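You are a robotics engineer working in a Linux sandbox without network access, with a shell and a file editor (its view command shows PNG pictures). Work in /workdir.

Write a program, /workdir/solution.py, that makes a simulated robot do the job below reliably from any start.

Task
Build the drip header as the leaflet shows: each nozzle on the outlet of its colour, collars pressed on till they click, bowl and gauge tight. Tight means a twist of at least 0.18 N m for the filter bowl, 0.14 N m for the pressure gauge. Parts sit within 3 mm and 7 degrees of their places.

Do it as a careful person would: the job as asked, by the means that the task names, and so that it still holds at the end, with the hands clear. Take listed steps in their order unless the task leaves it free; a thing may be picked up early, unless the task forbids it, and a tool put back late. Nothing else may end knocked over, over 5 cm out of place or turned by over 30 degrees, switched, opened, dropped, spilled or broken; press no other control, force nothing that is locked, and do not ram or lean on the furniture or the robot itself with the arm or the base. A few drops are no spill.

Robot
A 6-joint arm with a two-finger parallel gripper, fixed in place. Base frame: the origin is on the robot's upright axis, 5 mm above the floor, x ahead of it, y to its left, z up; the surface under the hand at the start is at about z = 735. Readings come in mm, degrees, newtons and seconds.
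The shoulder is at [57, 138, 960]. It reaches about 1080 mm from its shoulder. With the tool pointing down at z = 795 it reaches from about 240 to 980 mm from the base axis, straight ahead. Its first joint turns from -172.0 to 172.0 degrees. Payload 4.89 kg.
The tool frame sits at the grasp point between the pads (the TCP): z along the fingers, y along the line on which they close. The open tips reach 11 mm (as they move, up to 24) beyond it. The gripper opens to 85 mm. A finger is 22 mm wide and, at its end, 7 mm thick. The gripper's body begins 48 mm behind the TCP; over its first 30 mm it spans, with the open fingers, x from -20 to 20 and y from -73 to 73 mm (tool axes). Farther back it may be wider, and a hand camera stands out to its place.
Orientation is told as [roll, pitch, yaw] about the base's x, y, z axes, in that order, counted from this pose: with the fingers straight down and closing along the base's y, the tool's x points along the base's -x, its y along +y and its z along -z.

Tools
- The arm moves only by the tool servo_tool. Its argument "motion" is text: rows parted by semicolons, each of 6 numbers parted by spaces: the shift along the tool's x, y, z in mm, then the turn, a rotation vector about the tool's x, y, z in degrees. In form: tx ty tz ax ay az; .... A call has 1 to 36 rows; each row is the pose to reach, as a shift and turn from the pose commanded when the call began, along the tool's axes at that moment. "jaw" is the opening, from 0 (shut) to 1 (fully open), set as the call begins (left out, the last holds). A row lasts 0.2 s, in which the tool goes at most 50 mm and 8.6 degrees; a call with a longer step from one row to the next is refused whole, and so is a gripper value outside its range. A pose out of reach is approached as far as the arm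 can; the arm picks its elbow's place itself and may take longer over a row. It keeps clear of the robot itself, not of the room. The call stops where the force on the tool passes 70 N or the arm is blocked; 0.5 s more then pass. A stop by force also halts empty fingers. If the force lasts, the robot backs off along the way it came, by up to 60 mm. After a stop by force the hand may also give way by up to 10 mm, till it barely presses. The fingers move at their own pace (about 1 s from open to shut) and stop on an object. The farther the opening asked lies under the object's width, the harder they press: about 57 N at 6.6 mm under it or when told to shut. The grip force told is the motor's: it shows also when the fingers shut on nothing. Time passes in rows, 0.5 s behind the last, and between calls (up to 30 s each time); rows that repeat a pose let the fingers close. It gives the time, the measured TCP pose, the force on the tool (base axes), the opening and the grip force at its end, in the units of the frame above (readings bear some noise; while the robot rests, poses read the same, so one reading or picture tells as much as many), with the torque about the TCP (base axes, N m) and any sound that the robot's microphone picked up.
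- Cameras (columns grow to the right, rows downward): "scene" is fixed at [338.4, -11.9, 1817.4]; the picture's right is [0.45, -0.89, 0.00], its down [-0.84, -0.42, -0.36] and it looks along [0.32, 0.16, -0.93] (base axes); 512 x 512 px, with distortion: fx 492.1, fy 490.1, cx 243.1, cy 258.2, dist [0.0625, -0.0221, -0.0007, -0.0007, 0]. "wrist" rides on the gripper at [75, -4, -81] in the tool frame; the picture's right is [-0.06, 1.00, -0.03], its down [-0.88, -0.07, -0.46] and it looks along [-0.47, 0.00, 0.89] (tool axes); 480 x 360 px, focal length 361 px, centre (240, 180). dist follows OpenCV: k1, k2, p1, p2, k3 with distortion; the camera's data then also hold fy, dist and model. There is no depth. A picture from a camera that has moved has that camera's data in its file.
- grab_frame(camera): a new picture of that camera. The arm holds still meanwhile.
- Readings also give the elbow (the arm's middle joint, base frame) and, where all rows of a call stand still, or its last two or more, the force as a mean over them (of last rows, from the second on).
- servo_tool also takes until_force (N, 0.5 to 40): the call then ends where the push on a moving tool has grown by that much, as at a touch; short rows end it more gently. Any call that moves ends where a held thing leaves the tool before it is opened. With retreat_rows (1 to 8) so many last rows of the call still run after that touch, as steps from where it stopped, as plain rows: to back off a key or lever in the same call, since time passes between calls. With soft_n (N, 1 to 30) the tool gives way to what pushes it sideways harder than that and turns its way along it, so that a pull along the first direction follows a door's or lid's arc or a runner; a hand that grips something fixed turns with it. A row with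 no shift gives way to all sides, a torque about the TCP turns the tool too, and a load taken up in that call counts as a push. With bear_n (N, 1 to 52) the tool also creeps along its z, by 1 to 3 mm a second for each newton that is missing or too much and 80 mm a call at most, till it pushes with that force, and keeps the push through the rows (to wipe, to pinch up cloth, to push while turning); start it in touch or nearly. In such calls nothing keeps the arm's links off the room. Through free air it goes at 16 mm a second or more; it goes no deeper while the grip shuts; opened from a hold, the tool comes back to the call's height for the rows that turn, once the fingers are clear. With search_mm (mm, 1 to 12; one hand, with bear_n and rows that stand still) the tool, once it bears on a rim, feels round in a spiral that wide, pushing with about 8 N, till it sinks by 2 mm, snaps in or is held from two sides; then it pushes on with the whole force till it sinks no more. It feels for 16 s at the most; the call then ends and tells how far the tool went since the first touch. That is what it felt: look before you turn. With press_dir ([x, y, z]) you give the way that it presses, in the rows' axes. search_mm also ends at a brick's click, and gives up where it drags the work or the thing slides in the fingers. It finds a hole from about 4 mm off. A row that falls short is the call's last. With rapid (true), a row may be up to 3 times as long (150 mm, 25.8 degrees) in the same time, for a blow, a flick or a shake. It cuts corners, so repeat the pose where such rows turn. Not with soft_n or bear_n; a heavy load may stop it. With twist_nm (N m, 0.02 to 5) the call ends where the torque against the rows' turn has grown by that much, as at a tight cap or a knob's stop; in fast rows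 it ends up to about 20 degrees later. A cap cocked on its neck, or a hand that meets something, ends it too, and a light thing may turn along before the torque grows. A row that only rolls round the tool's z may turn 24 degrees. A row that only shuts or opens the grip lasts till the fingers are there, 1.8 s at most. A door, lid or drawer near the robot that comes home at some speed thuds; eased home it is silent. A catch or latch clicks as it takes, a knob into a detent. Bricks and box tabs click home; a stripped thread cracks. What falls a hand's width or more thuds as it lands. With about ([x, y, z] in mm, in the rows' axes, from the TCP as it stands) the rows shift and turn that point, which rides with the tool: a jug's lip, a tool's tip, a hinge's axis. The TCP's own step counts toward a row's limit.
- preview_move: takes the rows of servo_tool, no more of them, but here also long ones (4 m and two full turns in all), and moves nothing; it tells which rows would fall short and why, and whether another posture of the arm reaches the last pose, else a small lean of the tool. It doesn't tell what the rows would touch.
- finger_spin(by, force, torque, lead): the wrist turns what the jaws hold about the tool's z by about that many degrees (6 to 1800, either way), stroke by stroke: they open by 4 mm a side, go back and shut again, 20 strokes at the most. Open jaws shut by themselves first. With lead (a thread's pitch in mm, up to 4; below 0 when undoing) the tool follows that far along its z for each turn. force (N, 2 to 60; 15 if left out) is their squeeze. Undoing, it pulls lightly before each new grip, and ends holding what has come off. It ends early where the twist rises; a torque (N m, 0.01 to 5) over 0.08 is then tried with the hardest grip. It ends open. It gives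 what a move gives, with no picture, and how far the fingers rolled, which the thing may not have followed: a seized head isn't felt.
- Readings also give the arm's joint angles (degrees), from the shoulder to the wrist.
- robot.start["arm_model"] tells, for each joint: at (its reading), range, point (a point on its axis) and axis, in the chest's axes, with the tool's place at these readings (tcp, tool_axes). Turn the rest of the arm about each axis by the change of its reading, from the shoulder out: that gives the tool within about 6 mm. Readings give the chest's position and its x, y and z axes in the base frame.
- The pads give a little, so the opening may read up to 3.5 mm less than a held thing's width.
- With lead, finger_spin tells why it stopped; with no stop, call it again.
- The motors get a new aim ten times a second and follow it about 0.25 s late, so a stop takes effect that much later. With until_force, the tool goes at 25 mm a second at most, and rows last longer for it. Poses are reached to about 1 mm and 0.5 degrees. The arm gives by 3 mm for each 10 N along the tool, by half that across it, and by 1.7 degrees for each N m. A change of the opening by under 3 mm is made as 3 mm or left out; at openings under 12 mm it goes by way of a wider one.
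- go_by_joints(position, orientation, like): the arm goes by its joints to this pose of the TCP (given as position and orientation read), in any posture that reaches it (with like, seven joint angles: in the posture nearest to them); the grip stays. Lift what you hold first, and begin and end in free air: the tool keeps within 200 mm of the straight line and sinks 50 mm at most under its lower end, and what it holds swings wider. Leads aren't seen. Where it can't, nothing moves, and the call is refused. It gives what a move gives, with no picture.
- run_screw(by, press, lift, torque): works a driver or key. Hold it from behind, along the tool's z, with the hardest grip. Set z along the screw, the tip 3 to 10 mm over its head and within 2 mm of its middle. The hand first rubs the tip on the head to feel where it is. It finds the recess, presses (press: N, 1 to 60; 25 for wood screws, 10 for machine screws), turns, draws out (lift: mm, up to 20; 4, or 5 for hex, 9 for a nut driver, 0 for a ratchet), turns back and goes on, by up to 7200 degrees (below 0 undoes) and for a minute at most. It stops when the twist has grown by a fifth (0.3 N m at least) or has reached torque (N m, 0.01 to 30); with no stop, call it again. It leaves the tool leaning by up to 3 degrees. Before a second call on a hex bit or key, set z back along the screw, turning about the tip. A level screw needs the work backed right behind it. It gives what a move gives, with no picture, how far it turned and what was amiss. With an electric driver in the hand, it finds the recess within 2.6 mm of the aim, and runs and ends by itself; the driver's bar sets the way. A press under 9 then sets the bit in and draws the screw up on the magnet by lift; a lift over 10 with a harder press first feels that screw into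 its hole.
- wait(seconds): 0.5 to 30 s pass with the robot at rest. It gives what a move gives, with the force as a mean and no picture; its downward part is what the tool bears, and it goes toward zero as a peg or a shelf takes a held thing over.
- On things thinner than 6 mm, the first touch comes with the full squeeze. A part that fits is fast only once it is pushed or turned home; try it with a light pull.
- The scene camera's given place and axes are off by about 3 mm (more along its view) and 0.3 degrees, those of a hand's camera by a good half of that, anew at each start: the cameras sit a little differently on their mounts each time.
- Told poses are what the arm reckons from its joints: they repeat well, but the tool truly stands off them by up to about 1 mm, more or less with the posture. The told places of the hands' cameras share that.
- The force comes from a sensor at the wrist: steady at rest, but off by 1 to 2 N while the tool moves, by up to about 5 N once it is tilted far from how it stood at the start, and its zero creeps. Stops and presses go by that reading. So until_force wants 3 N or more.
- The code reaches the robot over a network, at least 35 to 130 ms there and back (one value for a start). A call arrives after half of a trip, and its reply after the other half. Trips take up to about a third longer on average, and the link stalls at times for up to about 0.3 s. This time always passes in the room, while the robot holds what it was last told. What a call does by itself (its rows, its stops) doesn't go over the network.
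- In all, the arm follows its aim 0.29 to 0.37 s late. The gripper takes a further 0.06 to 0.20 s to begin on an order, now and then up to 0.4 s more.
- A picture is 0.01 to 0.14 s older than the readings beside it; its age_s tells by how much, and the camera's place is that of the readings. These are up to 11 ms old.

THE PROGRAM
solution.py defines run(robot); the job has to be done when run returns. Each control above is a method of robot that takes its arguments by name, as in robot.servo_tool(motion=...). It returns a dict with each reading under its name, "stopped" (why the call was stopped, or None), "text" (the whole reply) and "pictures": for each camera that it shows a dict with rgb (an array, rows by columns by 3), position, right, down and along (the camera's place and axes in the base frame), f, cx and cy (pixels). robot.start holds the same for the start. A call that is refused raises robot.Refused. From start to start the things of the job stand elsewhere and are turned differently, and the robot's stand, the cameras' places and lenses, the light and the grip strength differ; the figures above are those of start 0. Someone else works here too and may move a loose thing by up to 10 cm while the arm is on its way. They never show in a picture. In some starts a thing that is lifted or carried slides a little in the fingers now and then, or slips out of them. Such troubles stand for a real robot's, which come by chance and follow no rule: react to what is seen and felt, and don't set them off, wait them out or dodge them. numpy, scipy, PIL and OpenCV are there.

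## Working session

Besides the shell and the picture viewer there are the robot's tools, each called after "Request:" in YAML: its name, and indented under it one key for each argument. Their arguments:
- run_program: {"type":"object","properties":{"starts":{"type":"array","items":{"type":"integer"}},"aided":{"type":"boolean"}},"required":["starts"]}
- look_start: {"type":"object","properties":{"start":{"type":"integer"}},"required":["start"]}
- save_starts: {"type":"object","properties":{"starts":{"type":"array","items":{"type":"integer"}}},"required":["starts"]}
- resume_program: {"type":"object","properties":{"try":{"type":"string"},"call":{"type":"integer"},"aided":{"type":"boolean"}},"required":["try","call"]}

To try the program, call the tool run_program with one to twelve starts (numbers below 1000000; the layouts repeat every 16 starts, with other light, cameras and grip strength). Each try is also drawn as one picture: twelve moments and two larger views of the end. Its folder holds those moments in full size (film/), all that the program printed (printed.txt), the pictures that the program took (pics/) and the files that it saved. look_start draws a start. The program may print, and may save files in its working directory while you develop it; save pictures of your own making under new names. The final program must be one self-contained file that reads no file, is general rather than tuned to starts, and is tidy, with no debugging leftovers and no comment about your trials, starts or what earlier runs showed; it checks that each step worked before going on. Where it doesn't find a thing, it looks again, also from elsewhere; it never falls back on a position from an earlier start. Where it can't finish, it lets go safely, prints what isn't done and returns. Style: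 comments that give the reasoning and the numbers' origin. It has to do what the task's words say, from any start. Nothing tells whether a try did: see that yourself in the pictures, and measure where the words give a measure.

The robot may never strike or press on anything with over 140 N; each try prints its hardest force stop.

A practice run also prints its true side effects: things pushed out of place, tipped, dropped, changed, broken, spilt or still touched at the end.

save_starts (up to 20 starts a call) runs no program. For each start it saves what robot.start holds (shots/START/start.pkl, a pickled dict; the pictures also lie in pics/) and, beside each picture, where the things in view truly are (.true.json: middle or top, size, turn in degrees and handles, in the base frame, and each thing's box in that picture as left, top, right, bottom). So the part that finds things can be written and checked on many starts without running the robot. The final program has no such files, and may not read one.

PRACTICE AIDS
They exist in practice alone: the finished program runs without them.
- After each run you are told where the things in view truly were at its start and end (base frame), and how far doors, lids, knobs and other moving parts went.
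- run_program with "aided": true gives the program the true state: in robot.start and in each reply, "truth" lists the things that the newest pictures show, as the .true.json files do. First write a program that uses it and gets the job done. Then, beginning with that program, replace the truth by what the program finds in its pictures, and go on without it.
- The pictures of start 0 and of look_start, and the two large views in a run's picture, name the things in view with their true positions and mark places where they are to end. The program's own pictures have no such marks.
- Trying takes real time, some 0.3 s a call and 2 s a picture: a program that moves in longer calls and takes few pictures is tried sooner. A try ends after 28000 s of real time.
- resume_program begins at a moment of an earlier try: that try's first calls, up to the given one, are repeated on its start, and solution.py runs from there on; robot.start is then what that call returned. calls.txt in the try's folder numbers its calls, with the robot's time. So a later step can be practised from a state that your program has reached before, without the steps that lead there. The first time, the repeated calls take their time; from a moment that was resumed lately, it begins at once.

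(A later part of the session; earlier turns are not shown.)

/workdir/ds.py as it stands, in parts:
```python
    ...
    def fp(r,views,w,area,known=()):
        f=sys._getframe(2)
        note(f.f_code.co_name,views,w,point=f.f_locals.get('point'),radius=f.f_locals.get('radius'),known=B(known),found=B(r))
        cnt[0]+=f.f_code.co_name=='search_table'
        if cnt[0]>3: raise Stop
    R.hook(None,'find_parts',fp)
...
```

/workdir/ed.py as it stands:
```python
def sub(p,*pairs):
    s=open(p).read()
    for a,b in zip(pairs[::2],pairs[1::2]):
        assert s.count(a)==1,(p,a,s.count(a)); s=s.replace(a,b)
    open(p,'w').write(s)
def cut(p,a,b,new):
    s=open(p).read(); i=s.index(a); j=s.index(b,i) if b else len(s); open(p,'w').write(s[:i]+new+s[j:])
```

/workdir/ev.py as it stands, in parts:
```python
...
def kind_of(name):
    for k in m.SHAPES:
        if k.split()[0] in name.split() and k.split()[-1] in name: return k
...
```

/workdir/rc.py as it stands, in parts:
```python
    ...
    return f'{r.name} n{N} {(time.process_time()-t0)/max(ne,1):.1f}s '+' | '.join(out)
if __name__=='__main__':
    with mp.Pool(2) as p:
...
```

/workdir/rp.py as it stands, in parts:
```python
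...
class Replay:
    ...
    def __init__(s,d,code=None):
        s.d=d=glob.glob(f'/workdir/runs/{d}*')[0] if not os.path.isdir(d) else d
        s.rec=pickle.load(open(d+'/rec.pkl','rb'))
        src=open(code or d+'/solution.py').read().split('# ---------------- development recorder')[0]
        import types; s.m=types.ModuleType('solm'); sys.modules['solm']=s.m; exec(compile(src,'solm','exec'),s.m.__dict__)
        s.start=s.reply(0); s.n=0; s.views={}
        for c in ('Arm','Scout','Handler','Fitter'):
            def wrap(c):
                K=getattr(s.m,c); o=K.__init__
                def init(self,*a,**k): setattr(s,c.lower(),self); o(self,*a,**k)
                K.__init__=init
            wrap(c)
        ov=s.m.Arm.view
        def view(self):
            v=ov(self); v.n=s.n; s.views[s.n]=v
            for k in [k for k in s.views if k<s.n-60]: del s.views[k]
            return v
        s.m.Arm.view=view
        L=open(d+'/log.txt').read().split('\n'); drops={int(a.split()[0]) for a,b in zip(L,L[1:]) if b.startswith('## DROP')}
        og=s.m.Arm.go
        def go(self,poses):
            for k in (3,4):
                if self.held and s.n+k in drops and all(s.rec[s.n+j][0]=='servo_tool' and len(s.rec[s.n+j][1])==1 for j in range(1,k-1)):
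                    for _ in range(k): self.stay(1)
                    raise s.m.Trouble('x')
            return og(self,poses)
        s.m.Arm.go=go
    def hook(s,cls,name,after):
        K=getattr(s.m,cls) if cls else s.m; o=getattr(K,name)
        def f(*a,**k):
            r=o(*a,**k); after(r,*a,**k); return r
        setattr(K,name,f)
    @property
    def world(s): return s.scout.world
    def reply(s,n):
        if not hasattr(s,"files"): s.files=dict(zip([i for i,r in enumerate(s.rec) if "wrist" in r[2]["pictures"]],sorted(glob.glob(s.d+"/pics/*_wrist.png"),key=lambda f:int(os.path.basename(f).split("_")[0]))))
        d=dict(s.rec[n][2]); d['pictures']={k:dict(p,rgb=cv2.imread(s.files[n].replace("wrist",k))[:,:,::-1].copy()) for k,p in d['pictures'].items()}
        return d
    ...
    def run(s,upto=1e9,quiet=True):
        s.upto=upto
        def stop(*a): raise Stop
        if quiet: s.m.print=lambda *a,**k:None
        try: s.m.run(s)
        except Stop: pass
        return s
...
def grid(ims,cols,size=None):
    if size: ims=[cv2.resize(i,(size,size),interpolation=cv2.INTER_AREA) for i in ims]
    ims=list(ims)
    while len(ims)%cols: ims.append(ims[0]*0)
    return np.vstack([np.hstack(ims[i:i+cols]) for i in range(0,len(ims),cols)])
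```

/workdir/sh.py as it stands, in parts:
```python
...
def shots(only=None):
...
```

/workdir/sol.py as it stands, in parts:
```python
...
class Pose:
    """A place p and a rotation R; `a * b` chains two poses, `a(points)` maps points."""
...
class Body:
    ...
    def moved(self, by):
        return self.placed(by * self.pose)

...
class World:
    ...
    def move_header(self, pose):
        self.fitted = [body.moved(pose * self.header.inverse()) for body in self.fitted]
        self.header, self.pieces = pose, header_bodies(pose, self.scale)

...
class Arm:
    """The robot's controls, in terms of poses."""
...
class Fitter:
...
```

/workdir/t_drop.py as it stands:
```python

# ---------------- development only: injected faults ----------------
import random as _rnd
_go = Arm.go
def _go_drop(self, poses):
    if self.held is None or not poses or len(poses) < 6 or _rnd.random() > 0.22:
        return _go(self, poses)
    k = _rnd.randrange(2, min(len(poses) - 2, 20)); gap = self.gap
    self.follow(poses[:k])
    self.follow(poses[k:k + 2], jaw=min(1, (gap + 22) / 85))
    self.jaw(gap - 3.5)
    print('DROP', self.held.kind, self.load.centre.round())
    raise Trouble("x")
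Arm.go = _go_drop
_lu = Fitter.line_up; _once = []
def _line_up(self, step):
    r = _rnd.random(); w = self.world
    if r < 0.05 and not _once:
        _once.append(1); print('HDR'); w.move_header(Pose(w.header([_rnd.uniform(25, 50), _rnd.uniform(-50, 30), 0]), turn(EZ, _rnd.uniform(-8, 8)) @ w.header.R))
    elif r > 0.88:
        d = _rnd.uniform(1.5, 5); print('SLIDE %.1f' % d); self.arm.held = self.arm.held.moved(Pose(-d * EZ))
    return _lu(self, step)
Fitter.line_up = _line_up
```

Request:
run_program:
  starts: [113,69,86,103,89,107,94,20]
  aided: true

```text
start 113: the program ran to its end; ended at 2520 s after 1233 calls; force stops 0; side effects: none; picture: runs/024_start113/film.png
truly, at the start (base frame, mm): filter cartridge middle [384.0, 586.0, 779.0], turned -93.0 degrees; mesh strainer middle [280.0, 453.0, 772.0], turned -175.0 degrees; red drip nozzle middle [502.0, -181.0, 773.0], turned -53.0 degrees; mesh strainer middle [487.0, 417.0, 772.0], turned -46.0 degrees; yellow drip nozzle middle [564.0, -110.0, 759.0], turned 160.0 degrees; mesh strainer middle [382.0, 440.0, 772.0], turned -132.0 degrees; blue drip nozzle middle [793.0, -222.0, 773.0], turned -119.0 degrees; mesh strainer middle [269.0, 528.0, 764.0], turned 46.0 degrees; green drip nozzle middle [721.0, -66.0, 781.0], turned -4.0 degrees; filter bowl middle [390.0, 524.0, 797.0], turned -99.0 degrees; pressure gauge middle [463.0, 456.0, 772.0], turned -34.0 degrees; locking collar middle [752.0, 157.0, 761.0], turned 128.0 degrees; locking collar middle [813.0, -108.0, 770.0], turned -115.0 degrees; locking collar middle [656.0, 86.0, 770.0], turned -63.0 degrees; locking collar middle [904.0, -143.0, 761.0], turned 79.0 degrees; drip header pipe middle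 [523.0, 154.0, 799.0], turned -56.0 degrees
truly, at the end (base frame, mm): filter cartridge middle [446.0, 274.0, 846.0], turned -29.0 degrees; red drip nozzle middle [520.0, 163.0, 846.0], turned 91.0 degrees; yellow drip nozzle middle [551.0, 117.0, 846.0], turned -31.0 degrees; blue drip nozzle middle [582.0, 70.0, 846.0], turned 34.0 degrees; green drip nozzle middle [613.0, 23.0, 846.0], turned 129.0 degrees; filter bowl middle [446.0, 274.0, 844.0], turned -178.0 degrees; pressure gauge middle [485.0, 215.0, 823.0], turned 119.0 degrees; locking collar middle [520.0, 163.0, 827.0], turned -118.0 degrees; locking collar middle [551.0, 117.0, 827.0], turned 107.0 degrees; locking collar middle [613.0, 23.0, 827.0], turned 10.0 degrees; locking collar middle [582.0, 70.0, 827.0], turned -148.0 degrees; drip header pipe middle [526.0, 154.0, 799.0], turned -56.0 degrees; drip header board middle [567.0, 179.0, 753.0], turned -56.0 degrees
219 pressure gauge: the fingers closed to 37.1 mm, not on a part 40.8 mm wide
739 blue nozzle: the arm was stopped on its way: stopped in row 11: the held thing left the tool; the commanded pose is now the measured one
874 collar on the yellow outlet: the header is not where it was seen
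1233 The header is built.
1233 real 2378 cpu 192

start 69: the program ran to its end; ended at 2121 s after 1089 calls; force stops 0; side effects: none; picture: runs/024_start69/film.png
truly, at the start (base frame, mm): filter cartridge middle [329.0, 466.0, 774.0], turned 119.0 degrees; mesh strainer middle [291.0, 559.0, 759.0], turned 24.0 degrees; red drip nozzle middle [603.0, 51.0, 759.0], turned 128.0 degrees; mesh strainer middle [248.0, 564.0, 750.0], turned 109.0 degrees; yellow drip nozzle middle [644.0, 82.0, 759.0], turned -59.0 degrees; mesh strainer middle [417.0, 651.0, 750.0], turned -135.0 degrees; blue drip nozzle middle [817.0, 88.0, 768.0], turned -59.0 degrees; mesh strainer middle [366.0, 400.0, 750.0], turned 138.0 degrees; green drip nozzle middle [860.0, -46.0, 768.0], turned 119.0 degrees; filter bowl middle [461.0, 619.0, 765.0], turned 54.0 degrees; pressure gauge middle [504.0, 483.0, 758.0], turned 111.0 degrees; locking collar middle [792.0, 208.0, 756.0], turned 163.0 degrees; locking collar middle [980.0, 71.0, 756.0], turned 166.0 degrees; locking collar middle [905.0, 142.0, 756.0], turned -11.0 degrees; locking collar middle [917.0, 12.0, 756.0], turned 134.0 degrees; drip header pipe middle [590.0, 273.0, 788.0], turned -43.0 degrees
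truly, at the end (base frame, mm): filter cartridge middle [481.0, 379.0, 837.0], turned -164.0 degrees; red drip nozzle middle [583.0, 281.0, 837.0], turned 114.0 degrees; yellow drip nozzle middle [627.0, 240.0, 837.0], turned 68.0 degrees; blue drip nozzle middle [669.0, 199.0, 837.0], turned 67.0 degrees; green drip nozzle middle [714.0, 157.0, 837.0], turned -100.0 degrees; filter bowl middle [480.0, 379.0, 835.0], turned 27.0 degrees; pressure gauge middle [535.0, 327.0, 813.0], turned 71.0 degrees; locking collar middle [583.0, 281.0, 817.0], turned -57.0 degrees; locking collar middle [713.0, 158.0, 817.0], turned -67.0 degrees; locking collar middle [670.0, 199.0, 817.0], turned 117.0 degrees; locking collar middle [626.0, 240.0, 817.0], turned -89.0 degrees; drip header pipe middle [591.0, 273.0, 788.0], turned -43.0 degrees; drip header board middle [626.0, 305.0, 739.0], turned -43.0 degrees
truly, parts that move: jar sealer head slides from 0 (shut) to 38 (open) mm: 0.3 at the start, 0.3 to 0.3 on the way, 0.3 at the end
607 strainer in the green outlet: the header is not where it was seen
1089 The header is built.
1089 real 2107 cpu 184

start 86: the program ran to its end; ended at 2681 s after 1369 calls; force stops 0; side effects: none; picture: runs/024_start86/film.png
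truly, at the start (base frame, mm): filter cartridge middle [935.0, 141.0, 778.0], turned -115.0 degrees; mesh strainer middle [492.0, 546.0, 763.0], turned -163.0 degrees; red drip nozzle middle [856.0, 153.0, 772.0], turned 143.0 degrees; mesh strainer middle [262.0, 637.0, 763.0], turned -33.0 degrees; yellow drip nozzle middle [292.0, 554.0, 772.0], turned 145.0 degrees; mesh strainer middle [436.0, 583.0, 763.0], turned -90.0 degrees; blue drip nozzle middle [865.0, 194.0, 772.0], turned -119.0 degrees; mesh strainer middle [291.0, 622.0, 763.0], turned -148.0 degrees; green drip nozzle middle [636.0, 162.0, 763.0], turned -165.0 degrees; filter bowl middle [354.0, 500.0, 769.0], turned -74.0 degrees; pressure gauge middle [358.0, 724.0, 763.0], turned 117.0 degrees; locking collar middle [644.0, 495.0, 761.0], turned 97.0 degrees; locking collar middle [907.0, 251.0, 761.0], turned -123.0 degrees; locking collar middle [992.0, 211.0, 761.0], turned 167.0 degrees; locking collar middle [882.0, 344.0, 761.0], turned 48.0 degrees; drip header pipe middle [594.0, 381.0, 790.0], turned -37.0 degrees
truly, at the end (base frame, mm): filter cartridge middle [483.0, 467.0, 836.0], turned 17.0 degrees; red drip nozzle middle [588.0, 388.0, 836.0], turned -94.0 degrees; yellow drip nozzle middle [633.0, 355.0, 836.0], turned -142.0 degrees; blue drip nozzle middle [676.0, 322.0, 836.0], turned 70.0 degrees; green drip nozzle middle [721.0, 288.0, 836.0], turned -42.0 degrees; filter bowl middle [484.0, 467.0, 834.0], turned 178.0 degrees; pressure gauge middle [539.0, 425.0, 814.0], turned -92.0 degrees; locking collar middle [588.0, 388.0, 817.0], turned -176.0 degrees; locking collar middle [632.0, 355.0, 817.0], turned 132.0 degrees; locking collar middle [721.0, 288.0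, 817.0], turned -69.0 degrees; locking collar middle [677.0, 321.0, 817.0], turned 170.0 degrees; drip header pipe middle [597.0, 382.0, 790.0], turned -37.0 degrees; drip header board middle [628.0, 419.0, 744.0], turned -37.0 degrees
truly, parts that move: jar sealer head slides from 0 (shut) to 34 (open) mm: 0.2 at the start, 0.2 to 0.2 on the way, 0.2 at the end
1369 The header is built.
1369 real 2597 cpu 205

start 103: the program ran to its end; ended at 2189 s after 1129 calls; force stops 0; side effects: none; picture: runs/024_start103/film.png
truly, at the start (base frame, mm): filter cartridge middle [288.0, 342.0, 744.0], turned -47.0 degrees; mesh strainer middle [371.0, 602.0, 746.0], turned -175.0 degrees; red drip nozzle middle [583.0, 47.0, 755.0], turned 72.0 degrees; mesh strainer middle [449.0, 478.0, 755.0], turned 12.0 degrees; yellow drip nozzle middle [699.0, -77.0, 755.0], turned -132.0 degrees; mesh strainer middle [370.0, 406.0, 755.0], turned 116.0 degrees; blue drip nozzle middle [762.0, 97.0, 763.0], turned -61.0 degrees; mesh strainer middle [461.0, 405.0, 755.0], turned 109.0 degrees; green drip nozzle middle [911.0, 23.0, 763.0], turned -136.0 degrees; filter bowl middle [403.0, 536.0, 764.0], turned -51.0 degrees; pressure gauge middle [399.0, 434.0, 754.0], turned 46.0 degrees; locking collar middle [697.0, 264.0, 753.0], turned -91.0 degrees; locking collar middle [850.0, 61.0, 753.0], turned 8.0 degrees; locking collar middle [955.0, 74.0, 749.0], turned 5.0 degrees; locking collar middle [855.0, 145.0, 753.0], turned -8.0 degrees; drip header pipe middle [538.0, 244.0, 780.0], turned -42.0 degrees
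truly, at the end (base frame, mm): filter cartridge middle [439.0, 333.0, 824.0], turned -104.0 degrees; red drip nozzle middle [532.0, 250.0, 824.0], turned -163.0 degrees; yellow drip nozzle middle [571.0, 215.0, 824.0], turned 15.0 degrees; blue drip nozzle middle [611.0, 179.0, 824.0], turned 67.0 degrees; green drip nozzle middle [650.0, 144.0, 824.0], turned 2.0 degrees; filter bowl middle [439.0, 333.0, 822.0], turned 36.0 degrees; pressure gauge middle [489.0, 289.0, 803.0], turned 39.0 degrees; locking collar middle [650.0, 144.0, 806.0], turned 27.0 degrees; locking collar middle [571.0, 214.0, 806.0], turned 147.0 degrees; locking collar middle [611.0, 179.0, 806.0], turned 87.0 degrees; locking collar middle [532.0, 250.0, 806.0], turned 121.0 degrees; drip header pipe middle [540.0, 243.0, 780.0], turned -42.0 degrees; drip header board middle [573.0, 276.0, 737.0], turned -42.0 degrees
68 filter cartridge: the cartridge is not where it was seen
755 red nozzle: the red nozzle has left the fingers
1129 The header is built.
1129 real 2183 cpu 195

start 89: the program ran to its end; ended at 1415 s after 818 calls; force stops 0; side effects: none; picture: runs/024_start89/film.png
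truly, at the start (base frame, mm): filter cartridge middle [156.0, 545.0, 761.0], turned -27.0 degrees; mesh strainer middle [478.0, 513.0, 746.0], turned 136.0 degrees; red drip nozzle middle [642.0, -64.0, 755.0], turned -146.0 degrees; mesh strainer middle [241.0, 555.0, 746.0], turned 118.0 degrees; yellow drip nozzle middle [741.0, 27.0, 764.0], turned 115.0 degrees; mesh strainer middle [257.0, 456.0, 755.0], turned -39.0 degrees; blue drip nozzle middle [851.0, -118.0, 755.0], turned -127.0 degrees; mesh strainer middle [341.0, 453.0, 755.0], turned 41.0 degrees; green drip nozzle middle [573.0, 38.0, 755.0], turned -137.0 degrees; filter bowl middle [322.0, 597.0, 760.0], turned 128.0 degrees; pressure gauge middle [574.0, 319.0, 755.0], turned 122.0 degrees; locking collar middle [754.0, 227.0, 748.0], turned 144.0 degrees; locking collar middle [772.0, 144.0, 753.0], turned -105.0 degrees; locking collar middle [785.0, 1.0, 753.0], turned 140.0 degrees; locking collar middle [820.0, 130.0, 753.0], turned 152.0 degrees; drip header pipe middle [540.0, 225.0, 781.0], turned -46.0 degrees
truly, at the end (base frame, mm): filter cartridge middle [444.0, 325.0, 827.0], turned 28.0 degrees; mesh strainer middle [573.0, 193.0, 797.0], turned -141.0 degrees; red drip nozzle middle [642.0, -64.0, 755.0], turned -146.0 degrees; mesh strainer middle [611.0, 153.0, 797.0], turned -177.0 degrees; yellow drip nozzle middle [742.0, 27.0, 764.0], turned 115.0 degrees; blue drip nozzle middle [851.0, -118.0, 755.0], turned -127.0 degrees; mesh strainer middle [534.0, 232.0, 797.0], turned 116.0 degrees; green drip nozzle middle [573.0, 38.0, 755.0], turned -137.0 degrees; filter bowl middle [444.0, 325.0, 825.0], turned -86.0 degrees; pressure gauge middle [492.0, 276.0,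 805.0], turned 111.0 degrees; locking collar middle [755.0, 228.0, 748.0], turned 145.0 degrees; locking collar middle [772.0, 144.0, 753.0], turned -105.0 degrees; locking collar middle [786.0, 1.0, 753.0], turned 140.0 degrees; locking collar middle [821.0, 130.0, 753.0], turned 152.0 degrees; drip header pipe middle [542.0, 225.0, 781.0], turned -46.0 degrees; drip header board middle [577.0, 255.0, 736.0], turned -46.0 degrees
696 strainer in the green outlet: no loose strainer is to be seen
713 strainer in the green outlet: no loose strainer is to be seen
730 strainer in the green outlet: no loose strainer is to be seen
747 strainer in the green outlet: no loose strainer is to be seen
764 strainer in the green outlet: no loose strainer is to be seen
781 strainer in the green outlet: no loose strainer is to be seen
798 strainer in the green outlet: no loose strainer is to be seen
815 strainer in the green outlet: no loose strainer is to be seen
818 Stopped: gave up after 8 attempts
818 Not done: strainer in the green outlet, red nozzle, yellow nozzle, blue nozzle, green nozzle, collar on the red outlet, collar on the yellow outlet, collar on the blue outlet, collar on the green outlet
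818 real 1633 cpu 167

start 107: the program ran to its end; ended at 3186 s after 1721 calls; force stops 0; side effects: none; picture: runs/024_start107/film.png
truly, at the start (base frame, mm): filter cartridge middle [811.0, -207.0, 775.0], turned -106.0 degrees; mesh strainer middle [560.0, 474.0, 759.0], turned 120.0 degrees; red drip nozzle middle [722.0, -186.0, 760.0], turned -15.0 degrees; mesh strainer middle [515.0, 545.0, 759.0], turned -21.0 degrees; yellow drip nozzle middle [866.0, -121.0, 769.0], turned 142.0 degrees; mesh strainer middle [608.0, 502.0, 743.0], turned -44.0 degrees; blue drip nozzle middle [518.0, 441.0, 769.0], turned -51.0 degrees; mesh strainer middle [574.0, 364.0, 759.0], turned -171.0 degrees; green drip nozzle middle [689.0, -90.0, 760.0], turned -52.0 degrees; filter bowl middle [411.0, 518.0, 764.0], turned -100.0 degrees; pressure gauge middle [639.0, 293.0, 758.0], turned -168.0 degrees; locking collar middle [790.0, 88.0, 756.0], turned -29.0 degrees; locking collar middle [927.0, -44.0, 756.0], turned 38.0 degrees; locking collar middle [985.0, -162.0, 756.0], turned -83.0 degrees; locking collar middle [850.0, -270.0, 753.0], turned 139.0 degrees; drip header pipe middle [645.0, 132.0, 789.0], turned -57.0 degrees
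truly, at the end (base frame, mm): filter cartridge middle [563.0, 264.0, 840.0], turned 36.0 degrees; red drip nozzle middle [642.0, 142.0, 840.0], turned 121.0 degrees; yellow drip nozzle middle [675.0, 90.0, 840.0], turned 145.0 degrees; blue drip nozzle middle [709.0, 39.0, 840.0], turned 39.0 degrees; green drip nozzle middle [743.0, -14.0, 840.0], turned 80.0 degrees; filter bowl middle [564.0, 265.0, 838.0], turned -131.0 degrees; pressure gauge middle [605.0, 199.0, 815.0], turned 35.0 degrees; locking collar middle [642.0, 142.0, 819.0], turned 109.0 degrees; locking collar middle [226.0, 29.0, 59.0], turned 124.0 degrees; locking collar middle [709.0, 38.0, 819.0], turned -40.0 degrees; locking collar middle [675.0, 90.0, 819.0], turned -2.0 degrees; drip header pipe middle [649.0, 132.0, 789.0], turned -57.0 degrees; drip header board middle [689.0, 155.0, 739.0], turned -57.0 degrees
762 red nozzle: the red nozzle is not where it was seen
892 yellow nozzle: the header is not where it was seen
1168 collar on the blue outlet: the arm was stopped on its way: stopped in row 7: the held thing left the tool; the commanded pose is now the measured one
1336 collar on the blue outlet: the collar stopped 13 mm short of its place
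1655 collar on the green outlet: no loose collar is to be seen
1664 collar on the green outlet: no loose collar is to be seen
1673 collar on the green outlet: no loose collar is to be seen
1682 collar on the green outlet: no loose collar is to be seen
1691 collar on the green outlet: no loose collar is to be seen
1700 collar on the green outlet: no loose collar is to be seen
1709 collar on the green outlet: no loose collar is to be seen
1718 collar on the green outlet: no loose collar is to be seen
1721 Stopped: gave up after 8 attempts
1721 Not done: collar on the green outlet
1721 real 3537 cpu 301

start 94: the program ran to its end; ended at 2337 s after 1210 calls; force stops 0; side effects: none; picture: runs/024_start94/film.png
truly, at the start (base frame, mm): filter cartridge middle [188.0, 460.0, 771.0], turned -26.0 degrees; mesh strainer middle [423.0, 517.0, 763.0], turned -173.0 degrees; red drip nozzle middle [825.0, 134.0, 773.0], turned -36.0 degrees; mesh strainer middle [548.0, 388.0, 763.0], turned -86.0 degrees; yellow drip nozzle middle [785.0, 18.0, 764.0], turned 168.0 degrees; mesh strainer middle [304.0, 413.0, 763.0], turned 121.0 degrees; blue drip nozzle middle [852.0, -8.0, 764.0], turned -118.0 degrees; mesh strainer middle [449.0, 463.0, 763.0], turned -129.0 degrees; green drip nozzle middle [778.0, 157.0, 773.0], turned 95.0 degrees; filter bowl middle [325.0, 591.0, 772.0], turned 57.0 degrees; pressure gauge middle [223.0, 499.0, 763.0], turned 32.0 degrees; locking collar middle [660.0, 417.0, 756.0], turned 40.0 degrees; locking collar middle [979.0, 168.0, 761.0], turned 69.0 degrees; locking collar middle [815.0, 276.0, 761.0], turned -7.0 degrees; locking collar middle [913.0, 46.0, 761.0], turned -27.0 degrees; drip header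 pipe middle [569.0, 287.0, 793.0], turned -33.0 degrees
truly, at the end (base frame, mm): filter cartridge middle [440.0, 373.0, 844.0], turned -79.0 degrees; red drip nozzle middle [561.0, 293.0, 844.0], turned 101.0 degrees; yellow drip nozzle middle [613.0, 260.0, 844.0], turned -46.0 degrees; blue drip nozzle middle [664.0, 227.0, 844.0], turned 31.0 degrees; green drip nozzle middle [716.0, 194.0, 844.0], turned -129.0 degrees; filter bowl middle [440.0, 372.0, 842.0], turned 118.0 degrees; pressure gauge middle [505.0, 330.0, 819.0], turned 131.0 degrees; locking collar middle [715.0, 194.0, 823.0], turned -100.0 degrees; locking collar middle [664.0, 227.0, 823.0], turned -169.0 degrees; locking collar middle [562.0, 293.0, 823.0], turned 121.0 degrees; locking collar middle [613.0, 260.0, 823.0], turned -166.0 degrees; drip header pipe middle [571.0, 287.0, 793.0], turned -33.0 degrees; drip header board middle [599.0, 325.0, 743.0], turned -33.0 degrees
867 blue nozzle: the blue nozzle is not where it was seen
1210 The header is built.
1210 real 2310 cpu 170

start 20: the program ran to its end; ended at 3663 s after 1940 calls; force stops 0; side effects: none; picture: runs/024_start20/film.png
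truly, at the start (base frame, mm): filter cartridge middle [320.0, 364.0, 745.0], turned -42.0 degrees; mesh strainer middle [357.0, 600.0, 756.0], turned -68.0 degrees; red drip nozzle middle [716.0, 60.0, 756.0], turned 123.0 degrees; mesh strainer middle [290.0, 531.0, 756.0], turned -7.0 degrees; yellow drip nozzle middle [682.0, 20.0, 756.0], turned 47.0 degrees; mesh strainer middle [422.0, 419.0, 756.0], turned 149.0 degrees; blue drip nozzle middle [896.0, 81.0, 765.0], turned -158.0 degrees; mesh strainer middle [617.0, 344.0, 756.0], turned -4.0 degrees; green drip nozzle middle [1004.0, 142.0, 765.0], turned 11.0 degrees; filter bowl middle [316.0, 482.0, 766.0], turned 131.0 degrees; pressure gauge middle [483.0, 546.0, 749.0], turned 149.0 degrees; locking collar middle [810.0, 288.0, 753.0], turned 174.0 degrees; locking collar middle [947.0, 113.0, 753.0], turned 10.0 degrees; locking collar middle [918.0, 251.0, 748.0], turned -68.0 degrees; locking collar middle [992.0, 25.0, 748.0], turned -144.0 degrees; jar sealer head middle [-114.0, 601.0, 1004.0], slid to 0.2 (shut 0.0, open 33.0)
truly, at the end (base frame, mm): filter cartridge middle [486.0, 358.0, 834.0], turned -3.0 degrees; red drip nozzle middle [602.0, 278.0, 834.0], turned -102.0 degrees; yellow drip nozzle middle [650.0, 245.0, 834.0], turned -169.0 degrees; blue drip nozzle middle [700.0, 211.0, 834.0], turned 162.0 degrees; green drip nozzle middle [749.0, 177.0, 834.0], turned -13.0 degrees; filter bowl middle [486.0, 358.0, 832.0], turned 87.0 degrees; pressure gauge middle [548.0, 316.0, 809.0], turned 93.0 degrees; locking collar middle [602.0, 278.0, 813.0], turned -60.0 degrees; locking collar middle [793.0, 423.0, 749.0], turned 40.0 degrees; locking collar middle [700.0, 211.0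, 834.0], turned 157.0 degrees; locking collar middle [651.0, 245.0, 813.0], turned 7.0 degrees; drip header pipe middle [611.0, 272.0, 784.0], turned -34.0 degrees; drip header board middle [639.0, 308.0, 736.0], turned -34.0 degrees
truly, parts that move: jar sealer head slides from 0 (shut) to 33 (open) mm: 0.2 at the start, 0.2 to 0.2 on the way, 0.2 at the end
835 strainer in the green outlet: the strainer is not where it was seen
861 strainer in the green outlet: the strainer is not where it was seen
887 strainer in the green outlet: the strainer is not where it was seen
913 strainer in the green outlet: the strainer is not where it was seen
939 strainer in the green outlet: the strainer is not where it was seen
965 strainer in the green outlet: the strainer is not where it was seen
991 strainer in the green outlet: the strainer is not where it was seen
1802 collar on the blue outlet: the collar stopped 13 mm short of its place
1842 collar on the blue outlet: the collar stopped 16 mm short of its place
1882 collar on the blue outlet: the collar stopped 18 mm short of its place
1924 collar on the blue outlet: the collar stopped 13 mm short of its place
1940 Stopped: gave up after 8 attempts
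1940 Not done: collar on the blue outlet, collar on the green outlet
1940 real 3530 cpu 360
```

```bash
cd /workdir
for r in runs/024_*; do echo $r drops $(grep -c "## DROP" $r/log.txt) slides $(grep -c "## SLIDE" $r/log.txt) searches $(grep "search_table" $r/log.txt | grep -c PIC); done; grep -B1 "^##" runs/024_start20/log.txt | grep -v "^--" | awk '/^##/{print n, $0; next}{n=$1}' | grep -v ": x" | cut -c1-90 | tail -28; grep -B1 "^## DROP" runs/024_start89/log.txt | tail -2 | cut -c1-150;  grep -B1 "^## DROP" runs/024_start107/log.txt | tail -2 | cut -c1-150; grep -n "^21[0-9] " runs/024_start113/log.txt | cut -c1-170
```

```text
runs/024_start103 drops 5 slides 1 searches 22
runs/024_start107 drops 6 slides 2 searches 176
runs/024_start113 drops 7 slides 3 searches 22
runs/024_start20 drops 15 slides 4 searches 66
runs/024_start69 drops 6 slides 1 searches 44
runs/024_start86 drops 10 slides 1 searches 44
runs/024_start89 drops 1 slides 1 searches 110
runs/024_start94 drops 8 slides 1 searches 0
679 ## SLIDE 4.6
717 ## DROP strainer [478. 385. 927.]
835 ## strainer in the green outlet: the strainer is not where it was seen
861 ## strainer in the green outlet: the strainer is not where it was seen
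887 ## strainer in the green outlet: the strainer is not where it was seen
913 ## strainer in the green outlet: the strainer is not where it was seen
939 ## strainer in the green outlet: the strainer is not where it was seen
965 ## strainer in the green outlet: the strainer is not where it was seen
991 ## strainer in the green outlet: the strainer is not where it was seen
1155 ## DROP blue nozzle [743. 183. 881.]
1243 ## DROP blue nozzle [783.  32. 835.]
1301 ## DROP blue nozzle [657.  22. 835.]
1388 ## DROP green nozzle [678.  29. 835.]
1475 ## DROP collar [717. 223. 911.]
1629 ## DROP collar [674.  96. 911.]
1699 ## SLIDE 2.1
1702 ## DROP collar [678. 115. 911.]
1759 ## DROP collar [658.  19. 787.]
1802 ## collar on the blue outlet: the collar stopped 13 mm short of its place
1832 ## SLIDE 2.4
1842 ## collar on the blue outlet: the collar stopped 16 mm short of its place
1872 ## SLIDE 4.8
1882 ## collar on the blue outlet: the collar stopped 18 mm short of its place
1924 ## collar on the blue outlet: the collar stopped 13 mm short of its place
1927 ## DROP collar [699. 204. 910.]
1940 ## Stopped: gave up after 8 attempts
1940 ## Not done: collar on the blue outlet, collar on the green outlet
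1940 ## real 3530 cpu 360
408 build/put_on/_line_up/line_up/travel/_go_drop/jaw/stay {'jaw': 0.15} t 780.8 [425.4, 312.1, 945.9] F [-0.8, 1.0, 0.0] Tz 0.02 gap 12.8 0.0  heard:
## DROP strainer [425. 313. 921.]
1240 build/put_on/_line_up/line_up/travel/_go_drop/jaw/stay {'jaw': 0.39} t 2426.1 [553.1, 276.0, 930.8] F [0.8, -1.1, -0.5] Tz -0.03 gap 33.5 0.1  he
## DROP collar [553. 276. 919.]
210:210 PIC build/put_on/fetch/locate/confirm/inspect/two_looks/look/view
211:211 build/put_on/fetch/locate/confirm/inspect/two_looks/look/_go_drop  t 419.9 [465.2, 431.6, 890.1] F [-0.1, -0.7, 0.8] Tz 0.0 gap 85.3 0.0 
212:212 PIC build/put_on/fetch/locate/confirm/inspect/two_looks/look/view
213:213 build/put_on/fetch/pick/jaw/stay {'jaw': 0.58} t 423.7 [465.2, 431.6, 890.1] F [0.1, -0.4, 0.8] Tz 0.0 gap 49.3 0.0 
214:214 build/put_on/fetch/pick/travel/_go_drop  t 425.7 [463.3, 457.1, 838.6] F [0.5, 0.0, 1.0] Tz 0.01 gap 49.3 0.0 
215:215 PIC build/put_on/fetch/pick/view
216:216 build/put_on/fetch/pick/feel {'until_force': 6.0} t 430.1 [463.4, 457.8, 792.4] F [0.8, -0.4, 0.8] Tz 0.0 gap 49.3 0.1 
217:217 build/put_on/fetch/pick/shut_on/jaw/stay {'jaw': 0.44} t 431.3 [463.5, 457.8, 792.4] F [0.6, -0.3, 0.8] Tz -0.01 gap 37.1 0.1 
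218:218 build/put_on/fetch/pick/let_go/jaw/stay {'jaw': 0.58} t 432.4 [463.5, 457.8, 792.4] F [0.6, -0.1, 0.8] Tz -0.01 gap 49.3 0.1 
219:219 build/put_on/fetch/pick/withdraw {'until_force': 6} t 436.0 [463.9, 457.5, 837.5] F [0.8, 0.0, 0.3] Tz -0.01 gap 49.3 0.1 
```

```bash
cd /workdir && cat > tr.py <<'E'
"""tr.py RUN WORD FROM TO: changes of the truth for things with WORD; pic(run,n) = picture of call n"""
import pickle,sys,glob,os,cv2,numpy as np
from rp import grid
def load(run):
    d=glob.glob(f'/workdir/runs/{run}')[0]; rec=pickle.load(open(d+'/rec.pkl','rb'))
    return rec,dict(zip([i for i,r in enumerate(rec) if "wrist" in r[2]["pictures"]],sorted(glob.glob(d+"/pics/*_wrist.png"),key=lambda f:int(os.path.basename(f).split("_")[0]))))
def pics(run,ns,k=.75):
    rec,F=load(run); out=[]
    for n in ns:
        n=min(x for x in F if x>=n); im=cv2.resize(cv2.imread(F[n])[::-1,::-1],None,fx=k,fy=k,interpolation=cv2.INTER_AREA); cv2.putText(im,f'{run[9:]}:{n}',(150,14),0,.5,(255,0,255),1); out.append(im)
    return out
if __name__=='__main__':
    rec,F=load(sys.argv[1]); seen=[]
    for n in range(int(sys.argv[3]),min(int(sys.argv[4]),len(rec))):
        for t in rec[n][2].get('truth',[]):
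            if sys.argv[2] in t['name'] and not any(np.abs(np.array(t['centre'])-c).max()<3 for c in seen): seen.append(np.array(t['centre'])); print(n,t['name'],t['centre'],t['tilt'],'box' in t)
E
python tr.py 024_start113 gauge 200 240; echo; python tr.py 024_start89 strainer 400 700; echo; python tr.py 024_start107 collar 1236 1300; echo; python tr.py 024_start20 strainer 715 1040; echo;  python tr.py 024_start20 collar 1755 1940; sed -n '/^1790 /,/^1803 /p' runs/024_start20/log.txt | cut -c1-200;  sed -n '/^826 /,/^836 /p' runs/024_start20/log.txt | cut -c1-160
```

```text
200 pressure gauge [464.0, 457.0, 772.0] 0 False
216 pressure gauge [410.0, 470.0, 772.0] 0 False

400 mesh strainer [573.0, 193.0, 797.0] 0 False
400 mesh strainer [241.0, 555.0, 746.0] 0 False
400 mesh strainer [258.0, 457.0, 755.0] 0 False
400 mesh strainer [534.0, 232.0, 797.0] 0 False
405 mesh strainer [258.0, 457.0, 800.0] 0 False
406 mesh strainer [393.0, 341.0, 921.0] 0 False
407 mesh strainer [171.0, 124.0, 392.0] 34 False
408 mesh strainer [144.0, 105.0, 54.0] 90 False
443 mesh strainer [241.0, 555.0, 791.0] 0 False
444 mesh strainer [434.0, 348.0, 920.0] 0 False
445 mesh strainer [611.0, 154.0, 843.0] 0 False
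446 mesh strainer [611.0, 153.0, 830.0] 0 False
448 mesh strainer [611.0, 153.0, 805.0] 0 False
449 mesh strainer [611.0, 153.0, 797.0] 0 False

1236 locking collar [642.0, 142.0, 819.0] 0 False
1236 locking collar [433.0, 458.0, 756.0] 0 False
1236 locking collar [356.0, 425.0, 748.0] 180 False
1236 locking collar [675.0, 90.0, 819.0] 0 False
1237 locking collar [432.0, 458.0, 801.0] 0 False
1238 locking collar [528.0, 312.0, 916.0] 1 False
1239 locking collar [283.0, 286.0, 755.0] 100 False
1240 locking collar [225.0, 27.0, 61.0] 8 False

715 mesh strainer [358.0, 601.0, 756.0] 0 False
715 mesh strainer [444.0, 411.0, 928.0] 0 False
715 mesh strainer [602.0, 279.0, 801.0] 0 False
715 mesh strainer [650.0, 245.0, 801.0] 0 False
716 mesh strainer [523.0, 553.0, 744.0] 103 False
717 mesh strainer [580.0, 603.0, 740.0] 90 False
752 mesh strainer [358.0, 601.0, 801.0] 0 False
753 mesh strainer [585.0, 342.0, 864.0] 0 False
754 mesh strainer [699.0, 211.0, 838.0] 0 False
758 mesh strainer [700.0, 212.0, 822.0] 0 False
759 mesh strainer [700.0, 211.0, 819.0] 0 False
760 mesh strainer [700.0, 211.0, 810.0] 0 False
761 mesh strainer [699.0, 211.0, 801.0] 0 False
1029 mesh strainer [572.0, 602.0, 784.0] 90 False
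1030 mesh strainer [346.0, 524.0, 773.0] 91 False
1032 mesh strainer [346.0, 524.0, 749.0] 91 False

1755 locking collar [601.0, 278.0, 813.0] 0 False
1755 locking collar [793.0, 423.0, 749.0] 90 False
1755 locking collar [658.0, 19.0, 749.0] 90 False
1755 locking collar [650.0, 245.0, 813.0] 0 False
1756 locking collar [658.0, 19.0, 793.0] 90 False
1757 locking collar [658.0, 19.0, 790.0] 68 False
1790 locking collar [612.0, 15.0, 744.0] 180 False
1792 locking collar [611.0, 15.0, 789.0] 180 False
1793 locking collar [669.0, 143.0, 910.0] 180 False
1794 locking collar [700.0, 211.0, 886.0] 180 False
1796 locking collar [700.0, 211.0, 846.0] 180 False
1797 locking collar [700.0, 211.0, 833.0] 180 False
1803 locking collar [670.0, 73.0, 911.0] 180 False
1804 locking collar [657.0, 21.0, 770.0] 179 False
1806 locking collar [657.0, 21.0, 744.0] 180 False
1833 locking collar [684.0, 145.0, 908.0] 180 False
1834 locking collar [700.0, 211.0, 883.0] 180 False
1836 locking collar [700.0, 211.0, 843.0] 180 False
1839 locking collar [699.0, 214.0, 833.0] 180 False
1842 locking collar [700.0, 214.0, 883.0] 180 False
1843 locking collar [669.0, 74.0, 908.0] 179 False
1844 locking collar [657.0, 22.0, 766.0] 180 False
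1872 locking collar [657.0, 22.0, 789.0] 180 False
1880 locking collar [697.0, 210.0, 834.0] 179 False
1882 locking collar [695.0, 209.0, 879.0] 180 False
1883 locking collar [668.0, 72.0, 904.0] 179 False
1925 locking collar [701.0, 213.0, 909.0] 180 False
1790 build/put_on/fetch/pick/shut_on/jaw/stay {'jaw': 0.37} t 3296.3 [611.7, 14.6, 761.6] F [0.3, 0.5, 2.2] Tz -0.05 gap 34.9 29.2 
1791 PIC build/put_on/fetch/pick/view
1792 build/put_on/fetch/pick/lift/withdraw {'until_force': 6} t 3299.8 [611.1, 14.9, 806.4] F [1.2, 0.5, 0.5] Tz -0.05 gap 34.9 29.2 
1793 build/put_on/_line_up/line_up/travel/_go_drop  t 3304.4 [668.7, 143.1, 927.6] F [0.5, -0.1, 1.6] Tz -0.03 gap 34.9 29.0 
1794 build/put_on/_line_up/line_up/travel/_go_drop  t 3307.5 [700.0, 211.0, 902.8] F [0.9, 0.8, 1.1] Tz -0.04 gap 34.9 29.6 
1795 PIC build/put_on/_line_up/line_up/view
1796 build/put_on/lower/sink/feel {'until_force': 5.0} t 3312.3 [699.6, 210.9, 863.1] F [0.6, 0.7, 1.6] Tz -0.04 gap 34.9 29.4 
1797 build/put_on/lower/sink/feel {'until_force': 5.0} t 3314.7 [699.8, 211.0, 850.7] F [0.7, 0.3, 2.0] Tz -0.04 gap 34.9 29.2 stopped in row 9: the force on the tool changed by as much as was aske
1798 build/put_on/lower/nudge  t 3316.3 [699.9, 211.0, 850.6] F [-1.0, -0.2, 8.4] Tz -0.02 gap 34.9 29.6 
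1799 build/put_on/lower/stay {'bear_n': 8, 'search_mm': 3} t 3333.1 [701.3, 212.9, 850.6] F [-2.6, 0.3, 10.3] Tz 0.0 gap 34.9 28.9 
1800 build/put_on/lower/ease_off  t 3334.2 [701.3, 212.8, 850.6] F [0.0, -0.1, 3.9] Tz -0.05 gap 34.9 29.0 
1801 build/put_on/lower/ease_off  t 3335.2 [701.2, 212.7, 850.6] F [0.4, 0.3, 1.5] Tz -0.04 gap 34.9 28.8 
1802 build/put_on/lower/lift/withdraw {'until_force': 6} t 3338.8 [701.2, 212.8, 903.1] F [0.9, 0.4, 0.3] Tz -0.04 gap 34.9 29.4 
## collar on the blue outlet: the collar stopped 13 mm short of its place
1803 build/free_hand/set_down/travel/_go_drop  t 3343.5 [670.1, 72.9, 927.6] F [1.2, 0.9, 0.5] Tz -0.03 gap 34.9 28.5 
826 PIC build/put_on/fetch/locate/confirm/inspect/two_looks/look/view
827 build/put_on/fetch/locate/confirm/inspect/two_looks/look/_go_drop  t 1500.7 [577.0, 530.0, 963.5] F [0.3, 1.2, 1.2] Tz -0.01 gap 85.3 0.0 
828 PIC build/put_on/fetch/locate/confirm/inspect/two_looks/look/view
829 build/put_on/fetch/locate/confirm/inspect/two_looks/look/_go_drop  t 1504.6 [561.6, 599.3, 859.8] F [0.2, 0.6, 1.9] Tz 0.0 gap 85.3 0.1 
830 PIC build/put_on/fetch/locate/confirm/inspect/two_looks/look/view
831 build/put_on/fetch/locate/confirm/inspect/two_looks/look/_go_drop  t 1507.8 [580.6, 584.3, 861.3] F [0.6, 1.2, 1.0] Tz -0.01 gap 85.3 0.0 
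832 PIC build/put_on/fetch/locate/confirm/inspect/two_looks/look/view
833 build/put_on/fetch/pick/jaw/stay {'jaw': 0.51} t 1515.1 [580.5, 584.3, 861.1] F [0.8, 1.0, 0.8] Tz -0.01 gap 43.3 0.0 
834 build/put_on/fetch/pick/travel/_go_drop  t 1519.2 [568.7, 601.1, 804.7] F [0.4, 1.2, 1.5] Tz -0.04 gap 43.3 0.1 
835 PIC build/put_on/fetch/pick/view
## strainer in the green outlet: the strainer is not where it was seen
836 build/free_hand/let_go/jaw/stay {'jaw': 0.51} t 1520.1 [568.7, 601.1, 805.0] F [0.5, 1.3, 1.4] Tz -0.03 gap 43.3 0.1 
```

```bash
cd /workdir && python - <<'E'
from ed import *
sub('rp.py',"        s.m.Arm.go=go\n","""        s.m.Arm.go=go
        inj={int(a.split()[0]):b.split()[1:] for a,b in zip(L,L[1:]) if b.startswith(('## SLIDE','## HDR'))}; olu=s.m.Fitter.line_up
        def lu(self,step):
            k=inj.get(s.n,[''])
            if k[0]=='SLIDE': self.arm.held=self.arm.held.moved(s.m.Pose(-float(k[1])*s.m.EZ))
            if k[0]=='HDR': w=self.world; w.move_header(s.m.Pose(w.header([40,-15,0]),w.header.R))
            return olu(self,step)
        s.m.Fitter.line_up=lu
""")
E
(python ds.py runs/024_start107 runs/024_start86 runs/024_start69 runs/024_start103 runs/024_start113 runs/024_start94 runs/023_* > v/ds.txt 2>&1 &); sed -i 's/cnt\[0\]>3/cnt[0]>4/' ds.py; time python ds.py runs/024_start20; python - <<'E'
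import collections
from sh import *
C=collections.Counter((kind_of(x['name']).split()[-1],int(round(x['tilt'],-1))) for s in shots() for x in s.T if kind_of(x['name'])); print(sorted(C.items()))
from tr import *
cv2.imwrite('v/a.png',grid(pics('024_start20',[830,832,835,1783,1785,1788]),3))
E
```

```text
[(('bowl', 0), 8), (('bowl', 90), 16), (('bowl', 100), 48), (('bowl', 110), 2), (('cartridge', 0), 63), (('cartridge', 90), 11), (('collar', 0), 235), (('collar', 20), 58), (('collar', 30), 3), (('gauge', 0), 59), (('gauge', 50), 12), (('gauge', 90), 3), (('nozzle', 0), 258), (('nozzle', 100), 38), (('strainer', 0), 272), (('strainer', 90), 22)]Traceback (most recent call last):
  File "/workdir/ds.py", line 26, in <module>
    pickle.dump(dict(events=out,pics=pics,mount=P(R.arm.mount),corr=P(R.arm.correction),grey=R.arm.grey,frame=P(w.frame),scale=w.scale,board=w.board,leaflet=P(w.leaflet),start=R.rec[0][2]),open(f'data/ev_{d}.pkl','wb'))
                                                                                             ^^^^^^^^^^
AttributeError: 'Arm' object has no attribute 'grey'

real	7m0.230s
user	7m10.086s
sys	0m1.175s
```

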